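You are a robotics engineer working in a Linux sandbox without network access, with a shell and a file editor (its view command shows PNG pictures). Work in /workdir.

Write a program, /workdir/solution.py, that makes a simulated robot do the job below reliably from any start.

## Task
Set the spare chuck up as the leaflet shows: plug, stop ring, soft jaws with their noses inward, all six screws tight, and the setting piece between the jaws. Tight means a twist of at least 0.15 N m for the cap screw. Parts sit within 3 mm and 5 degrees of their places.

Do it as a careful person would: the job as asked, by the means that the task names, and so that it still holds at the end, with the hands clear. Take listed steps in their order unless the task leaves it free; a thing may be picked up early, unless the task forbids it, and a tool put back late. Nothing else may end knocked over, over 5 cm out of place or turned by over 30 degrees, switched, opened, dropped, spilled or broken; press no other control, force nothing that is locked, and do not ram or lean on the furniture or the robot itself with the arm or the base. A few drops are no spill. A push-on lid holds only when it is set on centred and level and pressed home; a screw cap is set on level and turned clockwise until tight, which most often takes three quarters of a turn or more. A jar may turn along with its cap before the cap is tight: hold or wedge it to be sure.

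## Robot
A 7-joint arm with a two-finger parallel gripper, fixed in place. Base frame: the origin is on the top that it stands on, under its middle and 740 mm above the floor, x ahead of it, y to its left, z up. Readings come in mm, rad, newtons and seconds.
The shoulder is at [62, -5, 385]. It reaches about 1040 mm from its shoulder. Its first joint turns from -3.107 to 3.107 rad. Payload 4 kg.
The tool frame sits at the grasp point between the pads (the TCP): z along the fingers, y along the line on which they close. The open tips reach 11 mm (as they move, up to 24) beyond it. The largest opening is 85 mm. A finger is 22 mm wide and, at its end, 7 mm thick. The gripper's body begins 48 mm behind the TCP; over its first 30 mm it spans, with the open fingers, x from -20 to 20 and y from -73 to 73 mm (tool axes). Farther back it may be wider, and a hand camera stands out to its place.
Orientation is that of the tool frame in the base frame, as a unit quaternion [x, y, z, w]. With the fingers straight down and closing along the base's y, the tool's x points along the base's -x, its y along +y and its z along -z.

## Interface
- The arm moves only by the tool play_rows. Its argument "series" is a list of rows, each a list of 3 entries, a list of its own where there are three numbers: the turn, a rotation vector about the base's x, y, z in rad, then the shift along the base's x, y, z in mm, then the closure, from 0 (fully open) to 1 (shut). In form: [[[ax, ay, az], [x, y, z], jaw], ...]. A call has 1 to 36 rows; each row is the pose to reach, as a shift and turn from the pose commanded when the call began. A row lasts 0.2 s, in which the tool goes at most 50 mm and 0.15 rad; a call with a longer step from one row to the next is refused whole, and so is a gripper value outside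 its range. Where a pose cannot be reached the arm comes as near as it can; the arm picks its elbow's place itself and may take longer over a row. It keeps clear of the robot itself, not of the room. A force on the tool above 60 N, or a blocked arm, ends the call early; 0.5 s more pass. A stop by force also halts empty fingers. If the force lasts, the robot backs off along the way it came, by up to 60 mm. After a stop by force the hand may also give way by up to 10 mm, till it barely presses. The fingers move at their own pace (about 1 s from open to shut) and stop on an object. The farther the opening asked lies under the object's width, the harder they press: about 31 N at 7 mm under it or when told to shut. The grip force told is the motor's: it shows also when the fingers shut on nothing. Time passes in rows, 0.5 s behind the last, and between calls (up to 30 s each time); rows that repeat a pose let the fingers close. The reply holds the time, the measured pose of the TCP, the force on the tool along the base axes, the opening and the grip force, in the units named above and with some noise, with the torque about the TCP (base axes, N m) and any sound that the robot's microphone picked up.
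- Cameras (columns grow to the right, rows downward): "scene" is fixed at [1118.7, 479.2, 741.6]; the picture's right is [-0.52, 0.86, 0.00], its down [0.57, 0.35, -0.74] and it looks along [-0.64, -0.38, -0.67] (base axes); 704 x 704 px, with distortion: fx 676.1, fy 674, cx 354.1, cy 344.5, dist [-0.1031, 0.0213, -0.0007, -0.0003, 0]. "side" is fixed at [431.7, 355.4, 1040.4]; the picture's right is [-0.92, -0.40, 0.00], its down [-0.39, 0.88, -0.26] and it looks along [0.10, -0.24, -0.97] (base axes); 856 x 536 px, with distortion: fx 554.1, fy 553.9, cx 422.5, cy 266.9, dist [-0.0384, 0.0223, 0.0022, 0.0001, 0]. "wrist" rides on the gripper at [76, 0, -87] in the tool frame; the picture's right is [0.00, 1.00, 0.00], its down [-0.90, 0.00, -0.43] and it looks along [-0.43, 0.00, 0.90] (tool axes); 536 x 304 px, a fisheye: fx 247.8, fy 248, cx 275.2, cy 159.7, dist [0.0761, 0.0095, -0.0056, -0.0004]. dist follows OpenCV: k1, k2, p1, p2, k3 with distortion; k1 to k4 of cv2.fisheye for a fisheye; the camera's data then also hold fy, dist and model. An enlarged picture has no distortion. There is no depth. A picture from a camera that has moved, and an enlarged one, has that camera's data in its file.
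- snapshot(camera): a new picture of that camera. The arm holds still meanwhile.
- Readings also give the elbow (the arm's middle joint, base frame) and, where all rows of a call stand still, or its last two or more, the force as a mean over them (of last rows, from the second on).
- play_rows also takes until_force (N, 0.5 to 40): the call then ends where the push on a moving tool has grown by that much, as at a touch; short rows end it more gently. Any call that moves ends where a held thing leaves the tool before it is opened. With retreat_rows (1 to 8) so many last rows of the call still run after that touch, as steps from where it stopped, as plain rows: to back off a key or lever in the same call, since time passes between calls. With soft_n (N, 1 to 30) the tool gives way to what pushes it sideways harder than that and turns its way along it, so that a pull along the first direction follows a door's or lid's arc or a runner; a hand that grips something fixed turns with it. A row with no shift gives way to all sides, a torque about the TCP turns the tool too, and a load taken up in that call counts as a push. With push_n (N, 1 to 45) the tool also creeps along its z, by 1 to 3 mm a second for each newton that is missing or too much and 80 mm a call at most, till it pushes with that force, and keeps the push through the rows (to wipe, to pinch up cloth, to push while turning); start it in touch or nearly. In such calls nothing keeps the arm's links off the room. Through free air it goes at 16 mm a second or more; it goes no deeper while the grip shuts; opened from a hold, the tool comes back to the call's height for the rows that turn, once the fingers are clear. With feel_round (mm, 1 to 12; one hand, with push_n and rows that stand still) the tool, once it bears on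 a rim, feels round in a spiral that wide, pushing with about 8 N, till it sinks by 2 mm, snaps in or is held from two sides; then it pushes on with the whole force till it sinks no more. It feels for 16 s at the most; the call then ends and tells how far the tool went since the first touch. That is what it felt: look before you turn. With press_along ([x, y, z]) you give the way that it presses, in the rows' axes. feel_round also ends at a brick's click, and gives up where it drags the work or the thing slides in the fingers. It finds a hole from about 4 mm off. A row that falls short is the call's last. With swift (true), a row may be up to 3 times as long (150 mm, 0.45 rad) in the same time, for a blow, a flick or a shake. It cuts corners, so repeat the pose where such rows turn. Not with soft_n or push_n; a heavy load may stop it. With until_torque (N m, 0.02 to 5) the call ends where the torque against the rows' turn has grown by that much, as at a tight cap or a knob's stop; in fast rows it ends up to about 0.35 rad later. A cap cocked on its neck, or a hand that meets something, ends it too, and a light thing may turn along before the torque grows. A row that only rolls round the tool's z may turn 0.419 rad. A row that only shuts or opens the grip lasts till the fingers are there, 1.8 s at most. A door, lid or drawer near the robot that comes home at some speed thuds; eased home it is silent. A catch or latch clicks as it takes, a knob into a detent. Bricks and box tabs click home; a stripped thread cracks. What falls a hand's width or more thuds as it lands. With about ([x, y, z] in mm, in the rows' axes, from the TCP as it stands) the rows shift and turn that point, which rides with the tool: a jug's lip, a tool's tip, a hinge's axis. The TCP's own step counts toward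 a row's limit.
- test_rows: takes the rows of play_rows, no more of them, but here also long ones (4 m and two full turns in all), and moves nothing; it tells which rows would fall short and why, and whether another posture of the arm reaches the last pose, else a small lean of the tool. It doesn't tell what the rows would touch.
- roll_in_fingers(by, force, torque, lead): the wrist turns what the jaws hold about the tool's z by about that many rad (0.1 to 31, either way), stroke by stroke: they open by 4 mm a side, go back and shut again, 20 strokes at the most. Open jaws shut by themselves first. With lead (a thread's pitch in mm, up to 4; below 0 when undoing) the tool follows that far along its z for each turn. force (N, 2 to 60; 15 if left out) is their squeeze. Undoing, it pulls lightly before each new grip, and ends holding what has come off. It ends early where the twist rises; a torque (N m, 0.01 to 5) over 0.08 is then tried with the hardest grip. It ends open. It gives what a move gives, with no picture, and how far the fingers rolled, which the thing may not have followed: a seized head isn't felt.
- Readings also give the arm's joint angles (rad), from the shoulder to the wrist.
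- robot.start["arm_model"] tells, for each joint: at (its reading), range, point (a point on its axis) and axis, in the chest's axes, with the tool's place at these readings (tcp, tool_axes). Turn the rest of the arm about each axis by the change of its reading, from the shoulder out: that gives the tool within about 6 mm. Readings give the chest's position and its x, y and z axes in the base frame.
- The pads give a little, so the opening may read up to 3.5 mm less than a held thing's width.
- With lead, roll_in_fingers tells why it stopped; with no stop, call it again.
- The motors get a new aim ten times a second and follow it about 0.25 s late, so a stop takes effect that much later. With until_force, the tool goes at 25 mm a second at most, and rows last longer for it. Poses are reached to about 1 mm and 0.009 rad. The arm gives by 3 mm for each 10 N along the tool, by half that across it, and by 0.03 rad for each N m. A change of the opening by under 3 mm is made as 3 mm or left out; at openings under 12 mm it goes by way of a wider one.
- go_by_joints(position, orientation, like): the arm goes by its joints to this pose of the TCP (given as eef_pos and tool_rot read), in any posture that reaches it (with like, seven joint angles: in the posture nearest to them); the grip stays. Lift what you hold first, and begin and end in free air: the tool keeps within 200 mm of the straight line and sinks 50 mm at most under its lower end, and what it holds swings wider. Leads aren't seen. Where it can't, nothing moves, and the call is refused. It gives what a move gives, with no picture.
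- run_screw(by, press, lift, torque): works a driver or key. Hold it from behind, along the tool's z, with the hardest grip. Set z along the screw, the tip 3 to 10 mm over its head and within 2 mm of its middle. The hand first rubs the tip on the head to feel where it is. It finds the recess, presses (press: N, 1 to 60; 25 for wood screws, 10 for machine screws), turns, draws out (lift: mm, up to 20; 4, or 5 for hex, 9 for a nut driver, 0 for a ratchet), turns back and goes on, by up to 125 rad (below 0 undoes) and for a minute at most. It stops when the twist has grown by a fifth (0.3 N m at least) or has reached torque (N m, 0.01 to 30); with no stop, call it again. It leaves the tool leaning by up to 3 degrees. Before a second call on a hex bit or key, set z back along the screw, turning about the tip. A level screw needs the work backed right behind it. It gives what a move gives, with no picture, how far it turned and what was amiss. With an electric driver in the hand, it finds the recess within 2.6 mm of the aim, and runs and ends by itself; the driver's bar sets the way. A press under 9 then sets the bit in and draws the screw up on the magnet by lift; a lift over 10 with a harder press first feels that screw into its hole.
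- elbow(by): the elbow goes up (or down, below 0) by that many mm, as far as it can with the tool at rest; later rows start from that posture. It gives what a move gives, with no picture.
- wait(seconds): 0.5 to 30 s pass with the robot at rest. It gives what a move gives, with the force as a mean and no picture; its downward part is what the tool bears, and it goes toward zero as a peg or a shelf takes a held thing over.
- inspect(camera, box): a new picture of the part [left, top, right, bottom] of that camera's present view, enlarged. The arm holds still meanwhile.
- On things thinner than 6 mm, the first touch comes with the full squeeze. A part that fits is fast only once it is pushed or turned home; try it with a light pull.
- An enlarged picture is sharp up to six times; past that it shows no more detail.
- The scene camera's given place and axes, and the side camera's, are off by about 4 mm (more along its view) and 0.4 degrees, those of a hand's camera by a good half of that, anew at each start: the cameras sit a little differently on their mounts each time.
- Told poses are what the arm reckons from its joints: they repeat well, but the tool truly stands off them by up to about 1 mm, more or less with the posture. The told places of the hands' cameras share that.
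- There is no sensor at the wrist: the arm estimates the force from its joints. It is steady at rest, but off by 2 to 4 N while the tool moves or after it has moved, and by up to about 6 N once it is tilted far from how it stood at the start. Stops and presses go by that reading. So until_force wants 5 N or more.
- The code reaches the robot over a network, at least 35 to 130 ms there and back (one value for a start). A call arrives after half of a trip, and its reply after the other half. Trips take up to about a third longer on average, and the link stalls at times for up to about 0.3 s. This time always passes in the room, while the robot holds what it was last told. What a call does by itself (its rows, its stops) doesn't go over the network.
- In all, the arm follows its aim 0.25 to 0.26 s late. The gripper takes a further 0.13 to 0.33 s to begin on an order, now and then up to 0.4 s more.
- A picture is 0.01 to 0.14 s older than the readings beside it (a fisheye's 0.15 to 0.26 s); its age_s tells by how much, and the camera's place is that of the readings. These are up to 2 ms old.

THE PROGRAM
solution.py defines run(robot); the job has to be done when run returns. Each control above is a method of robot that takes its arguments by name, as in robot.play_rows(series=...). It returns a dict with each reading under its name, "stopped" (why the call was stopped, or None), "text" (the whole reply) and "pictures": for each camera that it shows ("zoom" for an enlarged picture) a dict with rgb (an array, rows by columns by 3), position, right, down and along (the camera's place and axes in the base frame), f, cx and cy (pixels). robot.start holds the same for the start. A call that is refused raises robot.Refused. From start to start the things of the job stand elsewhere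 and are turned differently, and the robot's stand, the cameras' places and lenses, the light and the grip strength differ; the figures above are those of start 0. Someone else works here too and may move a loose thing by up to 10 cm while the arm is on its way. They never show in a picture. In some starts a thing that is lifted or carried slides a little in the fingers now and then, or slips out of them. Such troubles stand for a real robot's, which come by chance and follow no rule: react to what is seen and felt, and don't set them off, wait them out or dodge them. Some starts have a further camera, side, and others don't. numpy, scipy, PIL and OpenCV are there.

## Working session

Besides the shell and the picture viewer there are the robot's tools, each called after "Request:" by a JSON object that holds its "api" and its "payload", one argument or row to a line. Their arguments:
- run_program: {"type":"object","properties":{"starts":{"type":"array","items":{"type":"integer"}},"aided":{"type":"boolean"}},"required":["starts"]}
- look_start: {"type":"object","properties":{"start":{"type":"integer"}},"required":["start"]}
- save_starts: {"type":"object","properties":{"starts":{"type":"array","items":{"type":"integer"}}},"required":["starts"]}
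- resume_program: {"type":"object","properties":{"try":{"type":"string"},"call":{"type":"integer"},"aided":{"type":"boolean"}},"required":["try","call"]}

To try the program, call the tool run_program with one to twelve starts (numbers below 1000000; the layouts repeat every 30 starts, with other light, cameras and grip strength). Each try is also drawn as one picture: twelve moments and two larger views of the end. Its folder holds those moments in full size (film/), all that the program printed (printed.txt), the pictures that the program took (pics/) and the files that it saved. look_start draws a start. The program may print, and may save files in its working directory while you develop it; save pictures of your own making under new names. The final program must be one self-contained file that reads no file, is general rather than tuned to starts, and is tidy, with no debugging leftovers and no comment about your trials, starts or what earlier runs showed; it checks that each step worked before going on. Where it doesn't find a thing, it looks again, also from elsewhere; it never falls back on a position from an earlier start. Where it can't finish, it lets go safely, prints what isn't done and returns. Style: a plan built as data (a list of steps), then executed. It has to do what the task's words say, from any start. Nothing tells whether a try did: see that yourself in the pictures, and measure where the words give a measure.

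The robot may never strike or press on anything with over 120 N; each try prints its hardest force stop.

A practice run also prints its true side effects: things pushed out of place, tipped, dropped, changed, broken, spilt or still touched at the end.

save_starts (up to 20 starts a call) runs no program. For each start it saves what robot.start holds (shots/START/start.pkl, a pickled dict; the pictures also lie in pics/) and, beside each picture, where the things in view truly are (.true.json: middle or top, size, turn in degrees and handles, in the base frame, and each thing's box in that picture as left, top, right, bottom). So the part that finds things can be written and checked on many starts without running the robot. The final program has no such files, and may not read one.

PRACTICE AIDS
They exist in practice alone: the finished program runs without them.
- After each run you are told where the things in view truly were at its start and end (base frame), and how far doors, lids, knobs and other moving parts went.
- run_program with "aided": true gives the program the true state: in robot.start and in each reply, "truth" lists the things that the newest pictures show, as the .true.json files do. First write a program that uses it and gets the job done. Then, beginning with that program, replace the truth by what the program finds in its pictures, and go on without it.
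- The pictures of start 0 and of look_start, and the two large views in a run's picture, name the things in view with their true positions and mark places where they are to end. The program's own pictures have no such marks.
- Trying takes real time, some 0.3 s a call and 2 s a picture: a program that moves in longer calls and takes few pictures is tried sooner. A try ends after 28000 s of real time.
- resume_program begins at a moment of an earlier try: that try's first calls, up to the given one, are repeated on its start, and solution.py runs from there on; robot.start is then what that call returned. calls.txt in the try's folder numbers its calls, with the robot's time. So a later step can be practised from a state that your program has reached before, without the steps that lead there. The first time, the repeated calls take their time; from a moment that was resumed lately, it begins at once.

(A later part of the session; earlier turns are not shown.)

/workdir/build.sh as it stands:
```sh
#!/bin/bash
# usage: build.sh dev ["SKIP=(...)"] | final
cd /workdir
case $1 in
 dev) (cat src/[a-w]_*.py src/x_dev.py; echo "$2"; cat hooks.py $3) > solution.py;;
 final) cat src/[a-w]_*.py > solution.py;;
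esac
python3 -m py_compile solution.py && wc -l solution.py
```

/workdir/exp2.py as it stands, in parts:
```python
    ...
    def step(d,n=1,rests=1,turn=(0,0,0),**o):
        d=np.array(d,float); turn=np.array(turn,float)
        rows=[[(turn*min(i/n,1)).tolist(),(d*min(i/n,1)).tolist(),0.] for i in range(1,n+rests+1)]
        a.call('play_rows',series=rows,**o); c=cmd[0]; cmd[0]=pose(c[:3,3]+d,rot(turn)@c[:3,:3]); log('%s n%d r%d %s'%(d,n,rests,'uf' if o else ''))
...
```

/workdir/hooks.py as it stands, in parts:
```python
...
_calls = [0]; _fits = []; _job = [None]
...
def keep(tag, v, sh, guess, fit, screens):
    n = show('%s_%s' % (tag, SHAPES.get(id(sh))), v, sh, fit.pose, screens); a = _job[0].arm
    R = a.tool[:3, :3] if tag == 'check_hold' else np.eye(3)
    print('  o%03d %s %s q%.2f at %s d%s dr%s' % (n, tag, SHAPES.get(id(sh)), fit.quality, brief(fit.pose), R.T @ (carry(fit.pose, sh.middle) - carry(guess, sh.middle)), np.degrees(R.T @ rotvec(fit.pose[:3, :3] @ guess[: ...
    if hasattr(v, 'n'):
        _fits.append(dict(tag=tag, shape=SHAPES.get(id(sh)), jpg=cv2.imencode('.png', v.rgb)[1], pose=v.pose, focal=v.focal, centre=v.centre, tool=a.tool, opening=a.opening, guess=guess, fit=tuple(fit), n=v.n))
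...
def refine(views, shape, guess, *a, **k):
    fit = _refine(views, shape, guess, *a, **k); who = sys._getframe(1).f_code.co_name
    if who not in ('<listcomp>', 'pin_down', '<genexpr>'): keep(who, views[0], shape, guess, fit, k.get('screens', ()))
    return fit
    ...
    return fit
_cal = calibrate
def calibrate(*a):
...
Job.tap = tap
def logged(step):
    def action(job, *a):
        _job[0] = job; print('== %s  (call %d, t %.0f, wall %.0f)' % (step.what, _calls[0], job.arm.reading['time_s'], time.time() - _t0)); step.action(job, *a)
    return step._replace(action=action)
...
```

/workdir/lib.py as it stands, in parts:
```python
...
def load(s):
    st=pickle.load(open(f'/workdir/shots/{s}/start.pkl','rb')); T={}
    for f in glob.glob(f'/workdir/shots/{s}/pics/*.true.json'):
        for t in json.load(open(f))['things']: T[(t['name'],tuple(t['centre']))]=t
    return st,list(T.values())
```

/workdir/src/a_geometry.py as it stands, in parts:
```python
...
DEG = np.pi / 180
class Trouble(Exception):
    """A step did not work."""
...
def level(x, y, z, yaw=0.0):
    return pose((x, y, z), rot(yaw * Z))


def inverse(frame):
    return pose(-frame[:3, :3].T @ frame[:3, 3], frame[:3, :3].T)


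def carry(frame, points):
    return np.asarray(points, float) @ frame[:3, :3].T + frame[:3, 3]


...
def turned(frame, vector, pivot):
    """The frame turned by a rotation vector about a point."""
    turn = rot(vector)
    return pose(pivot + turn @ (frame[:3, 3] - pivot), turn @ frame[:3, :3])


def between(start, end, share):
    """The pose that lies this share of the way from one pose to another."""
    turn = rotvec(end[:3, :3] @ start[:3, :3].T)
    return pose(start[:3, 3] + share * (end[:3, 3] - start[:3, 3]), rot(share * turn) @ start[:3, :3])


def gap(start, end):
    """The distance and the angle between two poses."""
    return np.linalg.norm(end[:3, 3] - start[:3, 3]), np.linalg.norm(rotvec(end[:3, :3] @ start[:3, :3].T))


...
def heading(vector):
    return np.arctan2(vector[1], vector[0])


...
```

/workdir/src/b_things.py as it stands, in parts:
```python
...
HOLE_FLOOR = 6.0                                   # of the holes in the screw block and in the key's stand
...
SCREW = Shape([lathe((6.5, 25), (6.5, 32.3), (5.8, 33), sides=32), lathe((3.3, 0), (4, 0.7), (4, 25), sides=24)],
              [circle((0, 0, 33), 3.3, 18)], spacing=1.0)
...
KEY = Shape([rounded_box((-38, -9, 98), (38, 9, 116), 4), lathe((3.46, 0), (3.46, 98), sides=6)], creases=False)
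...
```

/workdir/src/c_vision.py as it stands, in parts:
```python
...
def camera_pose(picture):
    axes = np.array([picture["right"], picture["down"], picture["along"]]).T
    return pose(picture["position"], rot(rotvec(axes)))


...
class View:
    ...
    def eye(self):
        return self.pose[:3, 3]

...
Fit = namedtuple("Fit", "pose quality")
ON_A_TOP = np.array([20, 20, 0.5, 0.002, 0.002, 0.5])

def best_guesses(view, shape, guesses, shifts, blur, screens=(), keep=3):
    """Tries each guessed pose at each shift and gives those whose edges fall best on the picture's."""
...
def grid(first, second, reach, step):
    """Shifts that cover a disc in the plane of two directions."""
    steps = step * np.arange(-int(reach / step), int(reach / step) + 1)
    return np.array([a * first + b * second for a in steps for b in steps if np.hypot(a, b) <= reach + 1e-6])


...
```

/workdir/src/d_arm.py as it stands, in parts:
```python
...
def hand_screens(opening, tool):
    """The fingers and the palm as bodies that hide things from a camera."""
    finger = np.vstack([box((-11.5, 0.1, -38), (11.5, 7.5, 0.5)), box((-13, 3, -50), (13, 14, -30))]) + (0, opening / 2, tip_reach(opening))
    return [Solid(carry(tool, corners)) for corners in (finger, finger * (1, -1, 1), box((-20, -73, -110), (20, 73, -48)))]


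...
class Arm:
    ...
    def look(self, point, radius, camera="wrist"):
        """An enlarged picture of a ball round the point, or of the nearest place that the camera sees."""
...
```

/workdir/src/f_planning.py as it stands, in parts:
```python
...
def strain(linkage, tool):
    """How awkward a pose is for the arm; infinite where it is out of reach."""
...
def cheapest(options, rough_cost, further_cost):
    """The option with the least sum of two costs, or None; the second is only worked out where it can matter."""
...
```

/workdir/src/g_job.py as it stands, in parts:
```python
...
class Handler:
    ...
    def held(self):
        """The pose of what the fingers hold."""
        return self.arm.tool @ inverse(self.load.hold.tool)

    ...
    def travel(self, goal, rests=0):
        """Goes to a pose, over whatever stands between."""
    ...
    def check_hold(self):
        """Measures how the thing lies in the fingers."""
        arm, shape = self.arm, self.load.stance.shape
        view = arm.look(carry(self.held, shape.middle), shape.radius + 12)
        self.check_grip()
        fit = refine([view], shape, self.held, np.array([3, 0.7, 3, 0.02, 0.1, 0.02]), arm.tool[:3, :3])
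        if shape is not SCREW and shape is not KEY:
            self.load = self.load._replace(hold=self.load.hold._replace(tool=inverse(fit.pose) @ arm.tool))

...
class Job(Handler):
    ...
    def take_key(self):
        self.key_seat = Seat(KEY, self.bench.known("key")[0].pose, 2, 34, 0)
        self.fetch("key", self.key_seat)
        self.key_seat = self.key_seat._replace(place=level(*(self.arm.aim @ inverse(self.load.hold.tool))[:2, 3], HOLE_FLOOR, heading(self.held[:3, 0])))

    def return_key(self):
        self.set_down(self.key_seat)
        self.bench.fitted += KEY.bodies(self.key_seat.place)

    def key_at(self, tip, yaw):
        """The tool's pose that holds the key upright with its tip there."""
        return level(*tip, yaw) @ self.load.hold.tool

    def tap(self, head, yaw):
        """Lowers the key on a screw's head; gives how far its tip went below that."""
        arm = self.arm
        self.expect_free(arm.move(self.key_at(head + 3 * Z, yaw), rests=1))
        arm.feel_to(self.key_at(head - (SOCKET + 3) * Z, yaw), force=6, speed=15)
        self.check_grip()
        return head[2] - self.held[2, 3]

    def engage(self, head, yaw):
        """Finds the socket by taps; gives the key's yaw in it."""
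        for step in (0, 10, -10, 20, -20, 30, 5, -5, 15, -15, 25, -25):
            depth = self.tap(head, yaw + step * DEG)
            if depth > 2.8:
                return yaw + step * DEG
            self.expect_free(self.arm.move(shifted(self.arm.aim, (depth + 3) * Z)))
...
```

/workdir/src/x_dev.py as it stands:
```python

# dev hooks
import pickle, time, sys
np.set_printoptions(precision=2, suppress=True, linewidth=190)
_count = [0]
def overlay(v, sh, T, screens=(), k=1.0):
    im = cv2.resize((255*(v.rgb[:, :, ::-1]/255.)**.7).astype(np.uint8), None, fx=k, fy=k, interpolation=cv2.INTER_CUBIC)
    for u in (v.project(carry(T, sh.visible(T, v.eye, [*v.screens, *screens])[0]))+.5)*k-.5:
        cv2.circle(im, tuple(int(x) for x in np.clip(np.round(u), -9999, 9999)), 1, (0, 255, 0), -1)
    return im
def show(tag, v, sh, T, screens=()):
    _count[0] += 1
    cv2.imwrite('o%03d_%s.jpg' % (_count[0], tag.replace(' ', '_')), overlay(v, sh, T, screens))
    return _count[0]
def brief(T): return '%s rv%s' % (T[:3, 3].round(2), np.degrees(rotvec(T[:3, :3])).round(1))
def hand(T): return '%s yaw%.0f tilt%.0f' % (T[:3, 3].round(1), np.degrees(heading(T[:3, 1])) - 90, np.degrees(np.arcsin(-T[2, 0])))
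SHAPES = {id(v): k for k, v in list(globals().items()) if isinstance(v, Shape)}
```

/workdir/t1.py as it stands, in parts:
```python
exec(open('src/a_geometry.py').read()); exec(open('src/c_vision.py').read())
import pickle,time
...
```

```bash
cd /workdir && sed -n '/== set soft jaw 1/,/== set soft jaw 2/p;/== put in screw 2/,/== put in screw 3/p' runs/014_start0/printed.txt | cut -c1-170; head -20 runs/014_start0/printed.txt | cut -c1-170; grep -h -m1 'chuck' runs/009_start0/printed.txt; sed -n 40,62p runs/014_start0/calls.txt | cut -c1-150
```

```text
== set soft jaw 1, nose inward  (call 46, t 89, wall 89)
    #47 t94.4 go_b [718.  112.2  74.9] yaw-165 tilt0 e[-0.  -0.1  0. ] F[-0.4, -0.6, 1.0] Mz-0.03 w57.7 q3,7[-0.   0.1]  
    #48 t95.8 play1 [718.  112.   74.9] yaw-165 tilt0 e[-0.  -0.3  0. ] F[-0.5, -0.6, 1.0] Mz-0.01 w43.7 q3,7[-0.   0.1]  
  o012 examine JAW q0.85 at [716.84 110.11   0.64] rv[   0.1    0.  -165.7] d[-2.06 -2.31  0.64] dr[ 0.  -0.  -0.2]
     colour 0.94
    #50 t98.8 play10 [715.8 109.8  30. ] yaw-165 tilt-0 e[-0.1 -0.1 -0.2] F[-0.8, -0.9, 0.6] Mz0.00 w43.7 q3,7[-0.   0.1]  
    #51 t100.2 play1 [715.9 109.9  30. ] yaw-165 tilt-0 e[ 0.   0.  -0.2] F[-0.9, -0.7, 0.7] Mz0.02 w30.0 q3,7[-0.   0.1]  
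    #52 t101.4 play3 [715.6 109.8  60. ] yaw-165 tilt-0 e[-0.3 -0.1 -0.2] F[0.2, -1.4, -1.7] Mz0.07 w30.0 q3,7[-0.   0.1]  
    #53 t103.0 play4 [715.7 109.6 164.4] yaw-165 tilt-0 e[-0.1 -0.2 -0.2] F[-0.5, -0.9, -0.8] Mz-0.09 w30.0 q3,7[-0.   0.1]  
    #54 t111.6 go_b [571.4  19.3 164.3] yaw30 tilt-0 e[ 0.1  0.2 -0.4] F[-0.3, -0.7, -1.0] Mz0.10 w30.0 q3,7[ 0.  -2.6]  
    #55 t112.8 play3 [571.7  19.2 125.1] yaw30 tilt-0 e[0.5 0.1 0.1] F[-0.4, -0.4, -0.8] Mz0.03 w30.0 q3,7[ 0.1 -2.6]  
  o013 check_hold JAW q0.83 at [570.7   18.97  96.13] rv[-0.1  0.6 29.7] d[-0.17  0.27 -0.6 ] dr[-0.   0.6  0.1]
    #57 t114.6 play5 [572.   19.2 109.1] yaw30 tilt0 e[1.  0.5 2.2] F[-1.0, 0.4, 3.7] Mz0.05 w30.0 q3,7[ 0.  -2.6]  
    #58 t116.2 play1 [571.8  19.2 108.9] yaw30 tilt0 e[0.8 0.5 2. ] F[-1.5, -0.3, 0.6] Mz0.05 w36.6 q3,7[ 0.  -2.6]  
    #59 t117.4 play3 [571.2  19.3 152.4] yaw30 tilt0 e[0.2 0.6 0.5] F[-0.6, -0.8, 0.0] Mz0.06 w36.6 q3,7[ 0.1 -2.6]  
  o014 fit_part JAW q0.84 at [570.21  18.77  79.66] rv[-0.3  0.9 29.8] d[ 0.15  0.34 -0.73] dr[-0.5  0.7 -0. ]
== set soft jaw 2, nose inward  (call 60, t 117, wall 127)
== put in screw 2  (call 107, t 213, wall 227)
    #108 t216.9 go_b [269.8 135.3 100.3] yaw-180 tilt0 e[-0.1 -0.   0.3] F[0.3, 0.0, 0.2] Mz-0.11 w20.7 q3,7[-0.  -0.4]  
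    #109 t218.0 wait [270.  135.4 100.1] yaw-180 tilt1 e[0.1 0.1 0.1] F[0.2, -0.2, 0.2] Mz-0.11 w20.7 q3,7[-0.  -0.4]  
  o025 examine SCREW q0.60 at [272.29 132.87   6.12] rv[-0.  -0.  -1.7] d[ 3.08 -2.14  0.12] dr[-0.  -0.  -1.5]
     colour 1.00
    #111 t221.2 play10 [271.6 132.7  55. ] yaw-182 tilt0 e[-0.7 -0.2 -0. ] F[-0.5, 0.0, 0.4] Mz-0.04 w20.7 q3,7[-0.  -0.6]  
    #112 t222.6 play1 [272.6 133.   54.9] yaw-182 tilt0 e[ 0.3  0.1 -0.1] F[-0.6, 0.0, 0.4] Mz-0.03 w13.3 q3,7[-0.  -0.6]  
    #113 t223.6 play2 [271.8 132.7  85.9] yaw-182 tilt0 e[-0.5 -0.2  0.9] F[0.3, 0.1, -0.8] Mz0.00 w13.3 q3,7[-0.  -0.6]  
    #114 t225.2 play4 [272.  132.9 184.8] yaw-182 tilt0 e[-0.3  0.   0.9] F[-0.8, -0.4, 0.7] Mz-0.02 w13.3 q3,7[ 0.  -0.6]  
    #115 t228.3 go_b [583.9  26.6 183.8] yaw-180 tilt-0 e[-0.4  0.1 -0.1] F[-1.6, 0.2, -0.1] Mz0.00 w13.3 q3,7[ 0. -0.]  
    #116 t229.2 play2 [584.4  26.5 169.3] yaw-180 tilt-0 e[ 0.2  0.  -0.3] F[-1.2, 0.3, -0.5] Mz0.17 w13.3 q3,7[ 0. -0.]  
  o026 check_hold SCREW q0.66 at [584.33  25.84 122.54] rv[-0.7  0.8 -0.5] d[ 0.23  0.44 -2.17] dr[-0.7 -0.7  0. ]
    #118 t231.4 play7 [583.9  26.5 135. ] yaw-180 tilt-0 e[-0.3  0.  -0.6] F[-0.4, -0.1, 0.4] Mz0.02 w13.3 q3,7[ 0. -0.]  
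    #119 t232.6 play1 [583.9  26.5 135.2] yaw-180 tilt-0 e[-0.3  0.  -0.4] F[-0.4, 0.0, 0.6] Mz0.02 w20.0 q3,7[ 0. -0.]  
    #120 t233.8 play3 [583.9  26.3 180.4] yaw-180 tilt-0 e[-0.3 -0.2 -0.2] F[-0.4, -0.5, -0.1] Mz0.07 w20.0 q3,7[ 0. -0.]  
  o027 fit_part SCREW q0.61 at [583.57  26.74  80.24] rv[ 0.2  0.5 -0.1] d[-0.42  0.17  0.58] dr[0.1 0.4 0.1]
== put in screw 3  (call 121, t 234, wall 251)
== find and measure the chuck  (call 0, t 0, wall 0)
    #1 t3.6 go_b [517.6   0.3 174.1] yaw-60 tilt-0 e[-0.7  0.  -0.9] F[-0.6, -0.6, 0.2] Mz0.03 w85.1 q3,7[0.  2.1]  
    #2 t4.7 wait [517.9   0.6 174.5] yaw-60 tilt0 e[-0.4  0.3 -0.5] F[-0.6, -0.5, 0.2] Mz0.02 w85.1 q3,7[0.  2.1]  
  o001 survey CHUCK q0.62 at [519.94 -10.21   1.54] rv[-0.1  0.  29.8] d[ 2.9  -9.6   1.54] dr[-0.1  0.  29.8]
    #4 t9.9 go_b [519.3 -10.1 174.7] yaw-140 tilt0 e[-0.6  0.1 -0.3] F[-0.9, -0.6, -0.1] Mz0.02 w85.1 q3,7[0.  0.7]  
    #5 t11.0 wait [519.3 -10.1 174.7] yaw-140 tilt0 e[-0.6  0.1 -0.3] F[-0.9, -0.6, -0.1] Mz0.01 w85.1 q3,7[0.  0.7]  
    #7 t15.9 go_b [520.2 -10.2 175. ] yaw-220 tilt0 e[0.3 0.  0. ] F[-0.3, -0.4, 0.6] Mz0.13 w85.1 q3,7[ 0.  -0.7]  
    #8 t17.0 wait [520.1 -10.3 174.9] yaw-220 tilt0 e[ 0.2 -0.1 -0.1] F[-0.4, -0.5, 0.6] Mz0.14 w85.1 q3,7[ 0.  -0.7]  
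    #10 t21.9 go_b [520.6 -10.3 175.2] yaw60 tilt0 e[ 0.7 -0.1  0.2] F[-1.1, -0.5, 0.0] Mz0.21 w85.1 q3,7[ 0. -2.]  
    #11 t23.0 wait [520.6 -10.4 175.3] yaw60 tilt0 e[ 0.7 -0.2  0.3] F[-1.1, -0.4, 0.0] Mz0.19 w85.1 q3,7[ 0. -2.]  
  chuck [519.67 -10.29   1.54] rv[ 0.   0.2 29.8] mount [ 73.05   0.17 -87.88] rv[-19.7 -19.6  88.5] q0.75
  o002 survey CHUCK q0.66 at [516.2   -1.91   0.41] rv[-0.2  0.1 30.4] d[-3.46  8.6   0.4 ] dr[-0.3  0.   0.6]
  o003 survey CHUCK q0.49 at [520.18  -8.34   0.21] rv[-0.1 -0.1 30.5] d[0.36 2.04 0.21] dr[-0.1 -0.2  0.7]
  o004 survey PLATE q0.83 at [521.58  -7.42   4.57] rv[ 0.2  0.3 90.1] d[1.83 2.84 4.57] dr[ 0.2  0.3 90.1]
  scan 5.2s ['key [318. -50.] 0.82', 'setting piece [204.  52.] 0.48', 'stop ring [868. -51.] 0.59', 'soft jaw [719. 112.] 0.74', 'soft jaw [ 710. -165.] 0.71', 'soft jaw
== put the plug in the bore  (call 12, t 23, wall 29)
    #13 t37.4 go_b [812.2  76.6  87.2] yaw-181 tilt-12 e[-0.2  0.2 -0.5] F[-1.8, -0.3, 0.0] Mz0.08 w85.1 q3,7[-0.  -0.1]  
    #14 t39.0 play1 [812.1  76.5  87.9] yaw-181 tilt-12 e[-0.3  0.1  0.2] F[-1.7, -0.4, -0.2] Mz0.09 w30.3 q3,7[-0.  -0.1]  
  o005 examine PLUG q0.00 at [811.91  76.16   0.  ] rv[ 0.   0.  -0.5] d[-14.   0.   0.] dr[0. 0. 0.]
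     colour 0.00
chuck [519.81 -10.16   0.  ] rv[ -0.    0.  -90.2] [ 73.23  -0.05 -86.46] rv[-19.7 -19.6  88.5] 0.7881455399061033
40 83.6 s go_by_joints
41 84.6 s play_rows
42 84.7 s inspect
43 86.6 s play_rows
44 87.8 s play_rows
45 89.0 s play_rows
46 89.1 s inspect
47 94.4 s go_by_joints
48 95.8 s play_rows
49 95.8 s inspect
50 98.8 s play_rows
51 100.2 s play_rows
52 101.4 s play_rows
53 103.0 s play_rows
54 111.6 s go_by_joints
55 112.8 s play_rows
56 112.9 s inspect
57 114.6 s play_rows
58 116.2 s play_rows
59 117.4 s play_rows
60 117.5 s inspect
61 127.1 s go_by_joints
62 128.3 s play_rows
```

```bash
cd /workdir && cat > sub.py <<'E'
def sub(p,*pairs):
    s=open(p).read()
    for a,b in pairs:
        assert s.count(a)>=1,(p,a)
        s=s.replace(a,b)
    open(p,'w').write(s)
def cut(p,start,end,new):
    s=open(p).read(); a=s.index(start); b=s.index(end,a) if end else len(s)
    open(p,'w').write(s[:a]+new+s[b:])
E
python3 - <<'E'
from sub import *
sub('src/c_vision.py',("ON_A_TOP = np.array([20, 20, 0.5, 0.002, 0.002, 0.5])","ON_A_TOP = np.array([20, 20, 0.01, 0.0005, 0.0005, 0.5])"))
sub('src/g_job.py',('''        self.key_seat = self.key_seat._replace(place=level(*(self.arm.aim @ inverse(self.load.hold.tool))[:2, 3], HOLE_FLOOR, heading(self.held[:3, 0])))
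''','''        self.key_seat = self.key_seat._replace(place=level(*(self.arm.aim @ inverse(self.load.hold.tool))[:2, 3], HOLE_FLOOR, heading(self.held[:3, 0])))
        self.sight_key()

    def sight_key(self):
        """Measures how the key lies in the fingers: from the side, half a turn apart, so that the camera's errors cancel."""
        arm, tip = self.arm, carry(self.chuck, 135 * Z)
        across = heading(camera_pose(arm.cameras["scene"])[:3, 3] - tip) + np.pi / 2

        def poses(yaw):
            return sorted((self.key_at(tip, yaw + half) for half in (0, np.pi)), key=lambda tool: gap(tool, arm.aim)[1])

        yaw = cheapest(across + np.array([0, 25, -25]) * DEG, lambda yaw: 10 * abs(yaw - across),
                       lambda yaw: sum(strain(arm.linkage, tool) for tool in poses(yaw)))
        measured = []
        for tool in poses(yaw):
            self.travel(tool)
            view = arm.look(carry(self.held, 55 * Z), 75, "scene")
            view.screens = hand_screens(arm.opening, arm.tool)
            fit = fit_in_fingers(view, KEY, self.held, arm.tool)
            if fit.quality < 0.3:
                raise Trouble("the key cannot be made out in the fingers")
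            measured.append(inverse(fit.pose) @ arm.tool)
        self.load = self.load._replace(hold=self.load.hold._replace(tool=between(*measured, 0.5)))
'''),
('''        fit = refine([view], shape, self.held, np.array([3, 0.7, 3, 0.02, 0.1, 0.02]), arm.tool[:3, :3])
        if shape is not SCREW and shape is not KEY:''','''        fit = fit_in_fingers(view, shape, self.held, arm.tool)
        if shape is not SCREW and shape is not KEY:'''))
open('src/e_finding.py','a').write('''

def fit_in_fingers(view, shape, expected, tool):
    """Fits a held thing, which may have slid and turned in the plane of the pads."""
    across, closing, along = tool[:3, :3].T
    guesses = [turned(expected, degrees * DEG * closing, carry(tool, 15 * Z)) for degrees in np.arange(-16, 16.1, 2)]
    guesses = [expected, *best_guesses(view, shape, guesses, grid(across, along, 10, 1.0), 1.2, keep=2)]
    fits = [refine([view], shape, guess, np.array([3, 0.5, 3, 0.01, 0.1, 0.01]), tool[:3, :3]) for guess in guesses]
    return max(fits, key=lambda fit: fit.quality + 0.08 * (fit is fits[0]))
''')
sub('hooks.py',("    R = a.tool[:3, :3] if tag == 'check_hold' else np.eye(3)","    R = a.tool[:3, :3] if tag in ('check_hold', 'sight_key') else np.eye(3)"),
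("('<listcomp>', 'pin_down', '<genexpr>')","('<listcomp>', 'pin_down', '<genexpr>', 'fit_in_fingers')"),
("_cal = calibrate",'''_fif = fit_in_fingers
def fit_in_fingers(view, shape, expected, tool):
    fit = _fif(view, shape, expected, tool); keep(sys._getframe(1).f_code.co_name, view, shape, expected, fit, ()); return fit
_cal = calibrate'''))
cut('hooks.py','def logged(step):',None,'''_named = {k: v for k, v in list(globals().items()) if isinstance(v, (Shape, Stance))}
_named.update({'%s%d' % (k, i): s for k in ('STANCES', 'FIXTURES') for i, s in enumerate(globals()[k])})
_ids = {id(v): k for k, v in _named.items()}
_classes = {k: v for k, v in list(globals().items()) if isinstance(v, type) and v.__module__ == __name__}
class _P(pickle.Pickler):
    def persistent_id(self, o):
        if type(o).__name__ == 'Robot': return 'robot'
        if isinstance(o, type) and _classes.get(o.__name__) is o: return 'class ' + o.__name__
        return _ids.get(id(o))
def logged(step):
    def action(job, *a):
        _job[0] = job; print('== %s  (call %d, t %.0f, wall %.0f)' % (step.what, _calls[0], job.arm.reading['time_s'], time.time() - _t0))
        with open('state%03d.pkl' % _calls[0], 'wb') as f: _P(f).dump((step.what, job))
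        step.action(job, *a)
    return step._replace(action=action)
_t0 = time.time()
if 'SKIP' in globals(): PLAN = [s for s in PLAN if not any(w in s.what for w in SKIP)]
PLAN = [logged(s) for s in PLAN]
_run = run
def run(robot):
    global PLAN, Job
    if 'RESUME' in globals():
        class U(pickle.Unpickler):
            def persistent_load(self, k): return robot if k == 'robot' else _classes[k[6:]] if k.startswith('class ') else _named[k]
        what, job = U(open('/workdir/runs/%s/state%03d.pkl' % RESUME, 'rb')).load(); _calls[0] = RESUME[1]
        PLAN = PLAN[[s.what for s in PLAN].index(what):]; Job = lambda robot: job
    try: _run(robot)
    finally: pickle.dump(_fits, open('fits.pkl', 'wb')); print('wall', time.time() - _t0, 'cpu', time.process_time())
''')
E
./build.sh dev
```

```text
1416 solution.py
```

Request:
{"api": "run_program", "payload": {
  "starts": [1,2]
}}

```text
start 1: the program ran to its end; ended at 536 s after 339 calls; force stops 0; side effects: jaw key is still touched; picture: runs/015_start1/film.png
truly, at the start (base frame, mm): bore plug middle [873.0, 65.0, 15.0], turned -63.0 degrees; stop ring middle [784.0, -107.0, 8.0], turned -15.0 degrees; setting piece middle [206.0, -95.0, 20.0], turned -38.0 degrees; soft jaw middle [719.0, 101.0, 14.0], turned 28.0 degrees; soft jaw middle [676.0, 10.0, 14.0], turned 166.0 degrees; soft jaw middle [702.0, -116.0, 14.0], turned -5.0 degrees; cap screw middle [337.0, 133.0, 23.0], turned 0.0 degrees; cap screw middle [305.0, 133.0, 23.0], turned 0.0 degrees; cap screw middle [273.0, 133.0, 23.0], turned 0.0 degrees; cap screw middle [337.0, 97.0, 23.0], turned 0.0 degrees; cap screw middle [305.0, 97.0, 23.0], turned 0.0 degrees; cap screw middle [273.0, 97.0, 23.0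], turned 0.0 degrees; leaflet middle [562.0, -273.0, 133.0], turned -175.0 degrees; t-handle hex key middle [320.0, -50.0, 64.0], turned 180.0 degrees; jaw blank carton middle [60.0, -355.0, 42.0], turned 175.0 degrees
truly, at the end (base frame, mm): bore plug middle [520.0, -10.0, 69.0], turned 125.0 degrees; stop ring middle [520.0, -10.0, 78.0], turned -33.0 degrees; setting piece middle [206.0, -95.0, 20.0], turned -38.0 degrees; soft jaw middle [570.0, 19.0, 93.0], turned 30.0 degrees; soft jaw middle [470.0, 19.0, 93.0], turned 150.0 degrees; soft jaw middle [520.0, -68.0, 93.0], turned -90.0 degrees; cap screw middle [520.0, -84.0, 95.0], turned -15.0 degrees; cap screw middle [456.0, 27.0, 95.0], turned -1.0 degrees; cap screw middle [584.0, 27.0, 95.0], turned -1.0 degrees; cap screw middle [520.0, -56.0, 95.0], turned -2.0 degrees; cap screw middle [480.0, 13.0, 95.0], turned -9.0 degrees; cap screw middle [560.0, 13.0, 92.0], turned -104.0 degrees; t-handle hex key middle [558.0, 14.0, 167.0], turned 157.0 degrees; leaflet middle [562.0, -273.0, 133.0], turned -175.0 degrees
 F[2.3, -0.5, -1.6] Mz-0.02 w18.0 q3,7[-0.1  0.2]  
    #329 t522.7 play4 [553.8  12.  230.5] yaw-163 tilt-0 e[ 0.4  0.3 11. ] F[2.0, 0.3, -1.4] Mz-0.02 w18.0 q3,7[-0.1  0.2] stopped in row 3: the force on the tool changed by as much as was asked; the commanded pose now lies on the row's line, as far along as the  
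  tap head [560.1   13.67 105.11] yaw 17 depth -3.6
    #330 t523.5 play1 [553.9  12.  230.5] yaw-163 tilt-0 e[0.5 0.3 0.6] F[1.8, 0.3, -1.3] Mz-0.04 w18.0 q3,7[-0.1  0.2]  
    #331 t525.5 play7 [552.8  15.5 230.4] yaw-193 tilt-0 e[-0.5  0.2  0.5] F[0.5, -0.6, 1.5] Mz-0.01 w18.0 q3,7[ 0.1 -0.2]  
    #332 t526.8 play4 [552.7  15.4 230.4] yaw-193 tilt-0 e[-0.6  0.1 10.9] F[1.5, -0.6, -0.1] Mz-0.01 w18.0 q3,7[ 0.1 -0.2] stopped in row 3: the force on the tool changed by as much as was asked; the commanded pose now lies on the row's line, as far along as the  
  tap head [560.1   13.67 105.11] yaw -13 depth -3.5
    #333 t527.6 play1 [552.9  15.4 230.4] yaw-193 tilt-0 e[-0.4  0.1  0.5] F[1.6, -0.6, -0.4] Mz-0.01 w18.0 q3,7[ 0.1 -0.2]  
    #334 t529.8 play8 [554.   10.2 230.3] yaw-153 tilt-0 e[ 0.1 -0.3  0.4] F[1.2, -0.1, -0.2] Mz-0.03 w18.0 q3,7[-0.1  0.4]  
    #335 t531.0 play4 [554.1  10.3 230.3] yaw-153 tilt0 e[ 0.2 -0.2 10.8] F[0.9, 0.7, -0.4] Mz-0.05 w18.0 q3,7[-0.1  0.4] stopped in row 3: the force on the tool changed by as much as was asked; the commanded pose now lies on the row's line, as far along as the  
  tap head [560.1   13.67 105.11] yaw 27 depth -3.4
    #336 t531.8 play1 [554.1  10.3 230.3] yaw-153 tilt0 e[ 0.2 -0.2  0.4] F[0.8, 0.8, -0.3] Mz-0.05 w18.0 q3,7[-0.1  0.4]  
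    #337 t534.4 play10 [553.7  16.5 230.4] yaw-203 tilt-0 e[0.  0.1 0.5] F[2.1, -0.3, -0.7] Mz-0.12 w18.0 q3,7[ 0.1 -0.4]  
    #338 t535.6 play4 [553.9  16.4 230.4] yaw-203 tilt-0 e[ 0.2 -0.  10.9] F[1.8, -1.1, -0.5] Mz-0.06 w18.0 q3,7[ 0.1 -0.4] stopped in row 3: the force on the tool changed by as much as was asked; the commanded pose now lies on the row's line, as far along as the  
  tap head [560.1   13.67 105.11] yaw -23 depth -3.5
    #339 t536.4 play1 [554.   16.4 230.4] yaw-203 tilt-0 e[ 0.3 -0.   0.5] F[1.9, -1.1, -0.5] Mz-0.08 w18.0 q3,7[ 0.1 -0.4]  
Trying to tighten screw 1: the key does not find the socket.
Not done: tighten screw 1; tighten screw 2; tighten screw 3; tighten screw 4; tighten screw 5; tighten screw 6; put the key back in its stand; put the setting piece between the jaws; take the hand clear
wall 526.8810636997223 cpu 22.916564593

start 2: the program ran to its end; ended at 1204 s after 538 calls; force stops 0; side effects: none; picture: runs/015_start2/film.png
truly, at the start (base frame, mm): bore plug middle [559.0, 652.0, 15.0], turned 72.0 degrees; stop ring middle [667.0, 495.0, 8.0], turned 16.0 degrees; setting piece middle [194.0, 60.0, 20.0], turned 26.0 degrees; soft jaw middle [444.0, 521.0, 14.0], turned 68.0 degrees; soft jaw middle [541.0, 516.0, 14.0], turned -134.0 degrees; soft jaw middle [592.0, 386.0, 14.0], turned -31.0 degrees; cap screw middle [180.0, 297.0, 23.0], turned 45.0 degrees; cap screw middle [157.0, 274.0, 23.0], turned 45.0 degrees; cap screw middle [134.0, 252.0, 23.0], turned 45.0 degrees; cap screw middle [205.0, 271.0, 23.0], turned 45.0 degrees; cap screw middle [182.0, 249.0, 23.0], turned 45.0 degrees; cap screw middle [160.0, 226.0, 23.0], turned 45.0 degrees; t-handle hex key middle [297.0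, 155.0, 64.0], turned -135.0 degrees; leaflet middle [636.0, 169.0, 133.0], turned -139.0 degrees
truly, at the end (base frame, mm): bore plug middle [410.0, 325.0, 69.0], turned -126.0 degrees; stop ring middle [410.0, 325.0, 78.0], turned 1.0 degrees; setting piece middle [410.0, 325.0, 106.0], turned 79.0 degrees; soft jaw middle [425.0, 381.0, 93.0], turned 75.0 degrees; soft jaw middle [354.0, 310.0, 93.0], turned -165.0 degrees; soft jaw middle [452.0, 284.0, 93.0], turned -45.0 degrees; cap screw middle [463.0, 273.0, 89.0], turned -143.0 degrees; cap screw middle [339.0, 306.0, 89.0], turned -114.0 degrees; cap screw middle [429.0, 397.0, 89.0], turned -126.0 degrees; cap screw middle [443.0, 293.0, 89.0], turned -109.0 degrees; cap screw middle [366.0, 313.0, 89.0], turned -117.0 degrees; cap screw middle [422.0, 370.0, 89.0], turned -125.0 degrees; t-handle hex key middle [297.0, 156.0, 64.0], turned -135.0 degrees; leaflet middle [636.0, 169.0, 133.0], turned -139.0 degrees
] yaw-135 tilt0 e[ 0.  -0.   1.2] F[-0.2, -1.3, 1.2] Mz0.24 w18.1 q3,7[-0.   0.2]  
    #522 t1179.8 play1 [298.1 155.9 123.9] yaw-135 tilt0 e[-0.1 -0.2  0.1] F[0.2, -0.5, -1.1] Mz0.15 w24.8 q3,7[-0.   0.2]  
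    #523 t1181.0 play3 [298.1 156.1 169.6] yaw-135 tilt0 e[-0.1 -0.   0.8] F[0.0, 0.7, -1.3] Mz0.06 w24.8 q3,7[-0.   0.2]  
== put the setting piece between the jaws  (call 523, t 1181, wall 1010)
    #524 t1182.6 go_b [234.   76.4 160.8] yaw-156 tilt18 e[-0.   0.3 -0.4] F[1.2, 0.1, -1.3] Mz0.03 w24.8 q3,7[0. 0.]  
    #525 t1184.0 play4 [212.2  66.8  87.6] yaw-156 tilt18 e[-0.1  0.3 -0.5] F[0.8, 1.0, -0.4] Mz0.28 w68.9 q3,7[0. 0.]  
  o042 examine PIECE q0.92 at [194.5   59.73   0.  ] rv[ 0.  -0.  -7.3] d[-1.12  0.68  0.  ] dr[ 0.  -0.  -1.2]
     colour 0.94
    #527 t1187.0 play10 [198.5  60.8  45.4] yaw-157 tilt18 e[ 0.  -0.6  0.1] F[1.9, -0.4, -1.8] Mz0.13 w68.9 q3,7[0. 0.]  
    #528 t1189.0 play1 [198.6  60.9  45.7] yaw-157 tilt18 e[ 0.1 -0.5  0.4] F[1.0, -0.5, -1.7] Mz0.15 w55.2 q3,7[-0.  0.]  
    #529 t1190.0 play2 [198.6  61.5  75.7] yaw-157 tilt18 e[0.1 0.1 0.4] F[0.5, -0.3, -4.3] Mz-0.08 w55.2 q3,7[0. 0.]  
    #530 t1191.9 play6 [244.   80.2 225.6] yaw-157 tilt18 e[0.5 0.  0.3] F[0.1, 0.0, -5.0] Mz0.05 w55.2 q3,7[ 0. -0.]  
    #531 t1195.2 go_b [417.  349.1 224.5] yaw-105 tilt18 e[ 0.2  0.5 -0.8] F[2.1, -1.6, -4.2] Mz0.03 w55.2 q3,7[-0.   0.4]  
    #532 t1196.7 play4 [412.  329.2 164.3] yaw-105 tilt18 e[ 0.3 -0.3  0. ] F[2.4, -0.5, -6.3] Mz0.02 w55.2 q3,7[-0.   0.4]  
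  o043 check_hold PIECE q0.94 at [411.   325.22 119.08] rv[ 0.2 -0.1 44.7] d[ 0.2   0.03 -0.09] dr[ 0.1  0.4 -0. ]
    #534 t1199.8 play9 [411.9 329.  131.8] yaw-105 tilt18 e[ 0.3 -0.4  3.1] F[0.8, -0.5, -3.3] Mz0.11 w55.2 q3,7[-0.   0.4] stopped in row 9: the force on the tool changed by as much as was asked; the commanded pose now lies on the row's line, as far along as the  
    #535 t1201.0 play1 [411.9 329.  131.9] yaw-105 tilt18 e[ 0.3 -0.4  0.1] F[0.6, -0.7, -0.7] Mz0.11 w62.4 q3,7[-0.   0.4]  
    #536 t1202.2 play3 [411.  329.  176.6] yaw-105 tilt18 e[-0.6 -0.4 -0.2] F[2.1, 0.3, -1.4] Mz-0.22 w62.4 q3,7[-0.   0.4]  
  o044 fit_part PIECE q0.86 at [410.69 325.28  86.65] rv[ 0.2 -0.1 44.7] d[ 0.06 -0.08  0.65] dr[ 0.2  0.1 -0.2]
== take the hand clear  (call 537, t 1202, wall 1027)
    #538 t1203.8 play3 [417.8 353.7 250.8] yaw-105 tilt18 e[0.  0.5 0. ] F[1.1, -0.3, -1.7] Mz-0.07 w62.4 q3,7[-0.   0.4]  
The chuck is set up.
wall 1027.4194524288177 cpu 25.312971043
```

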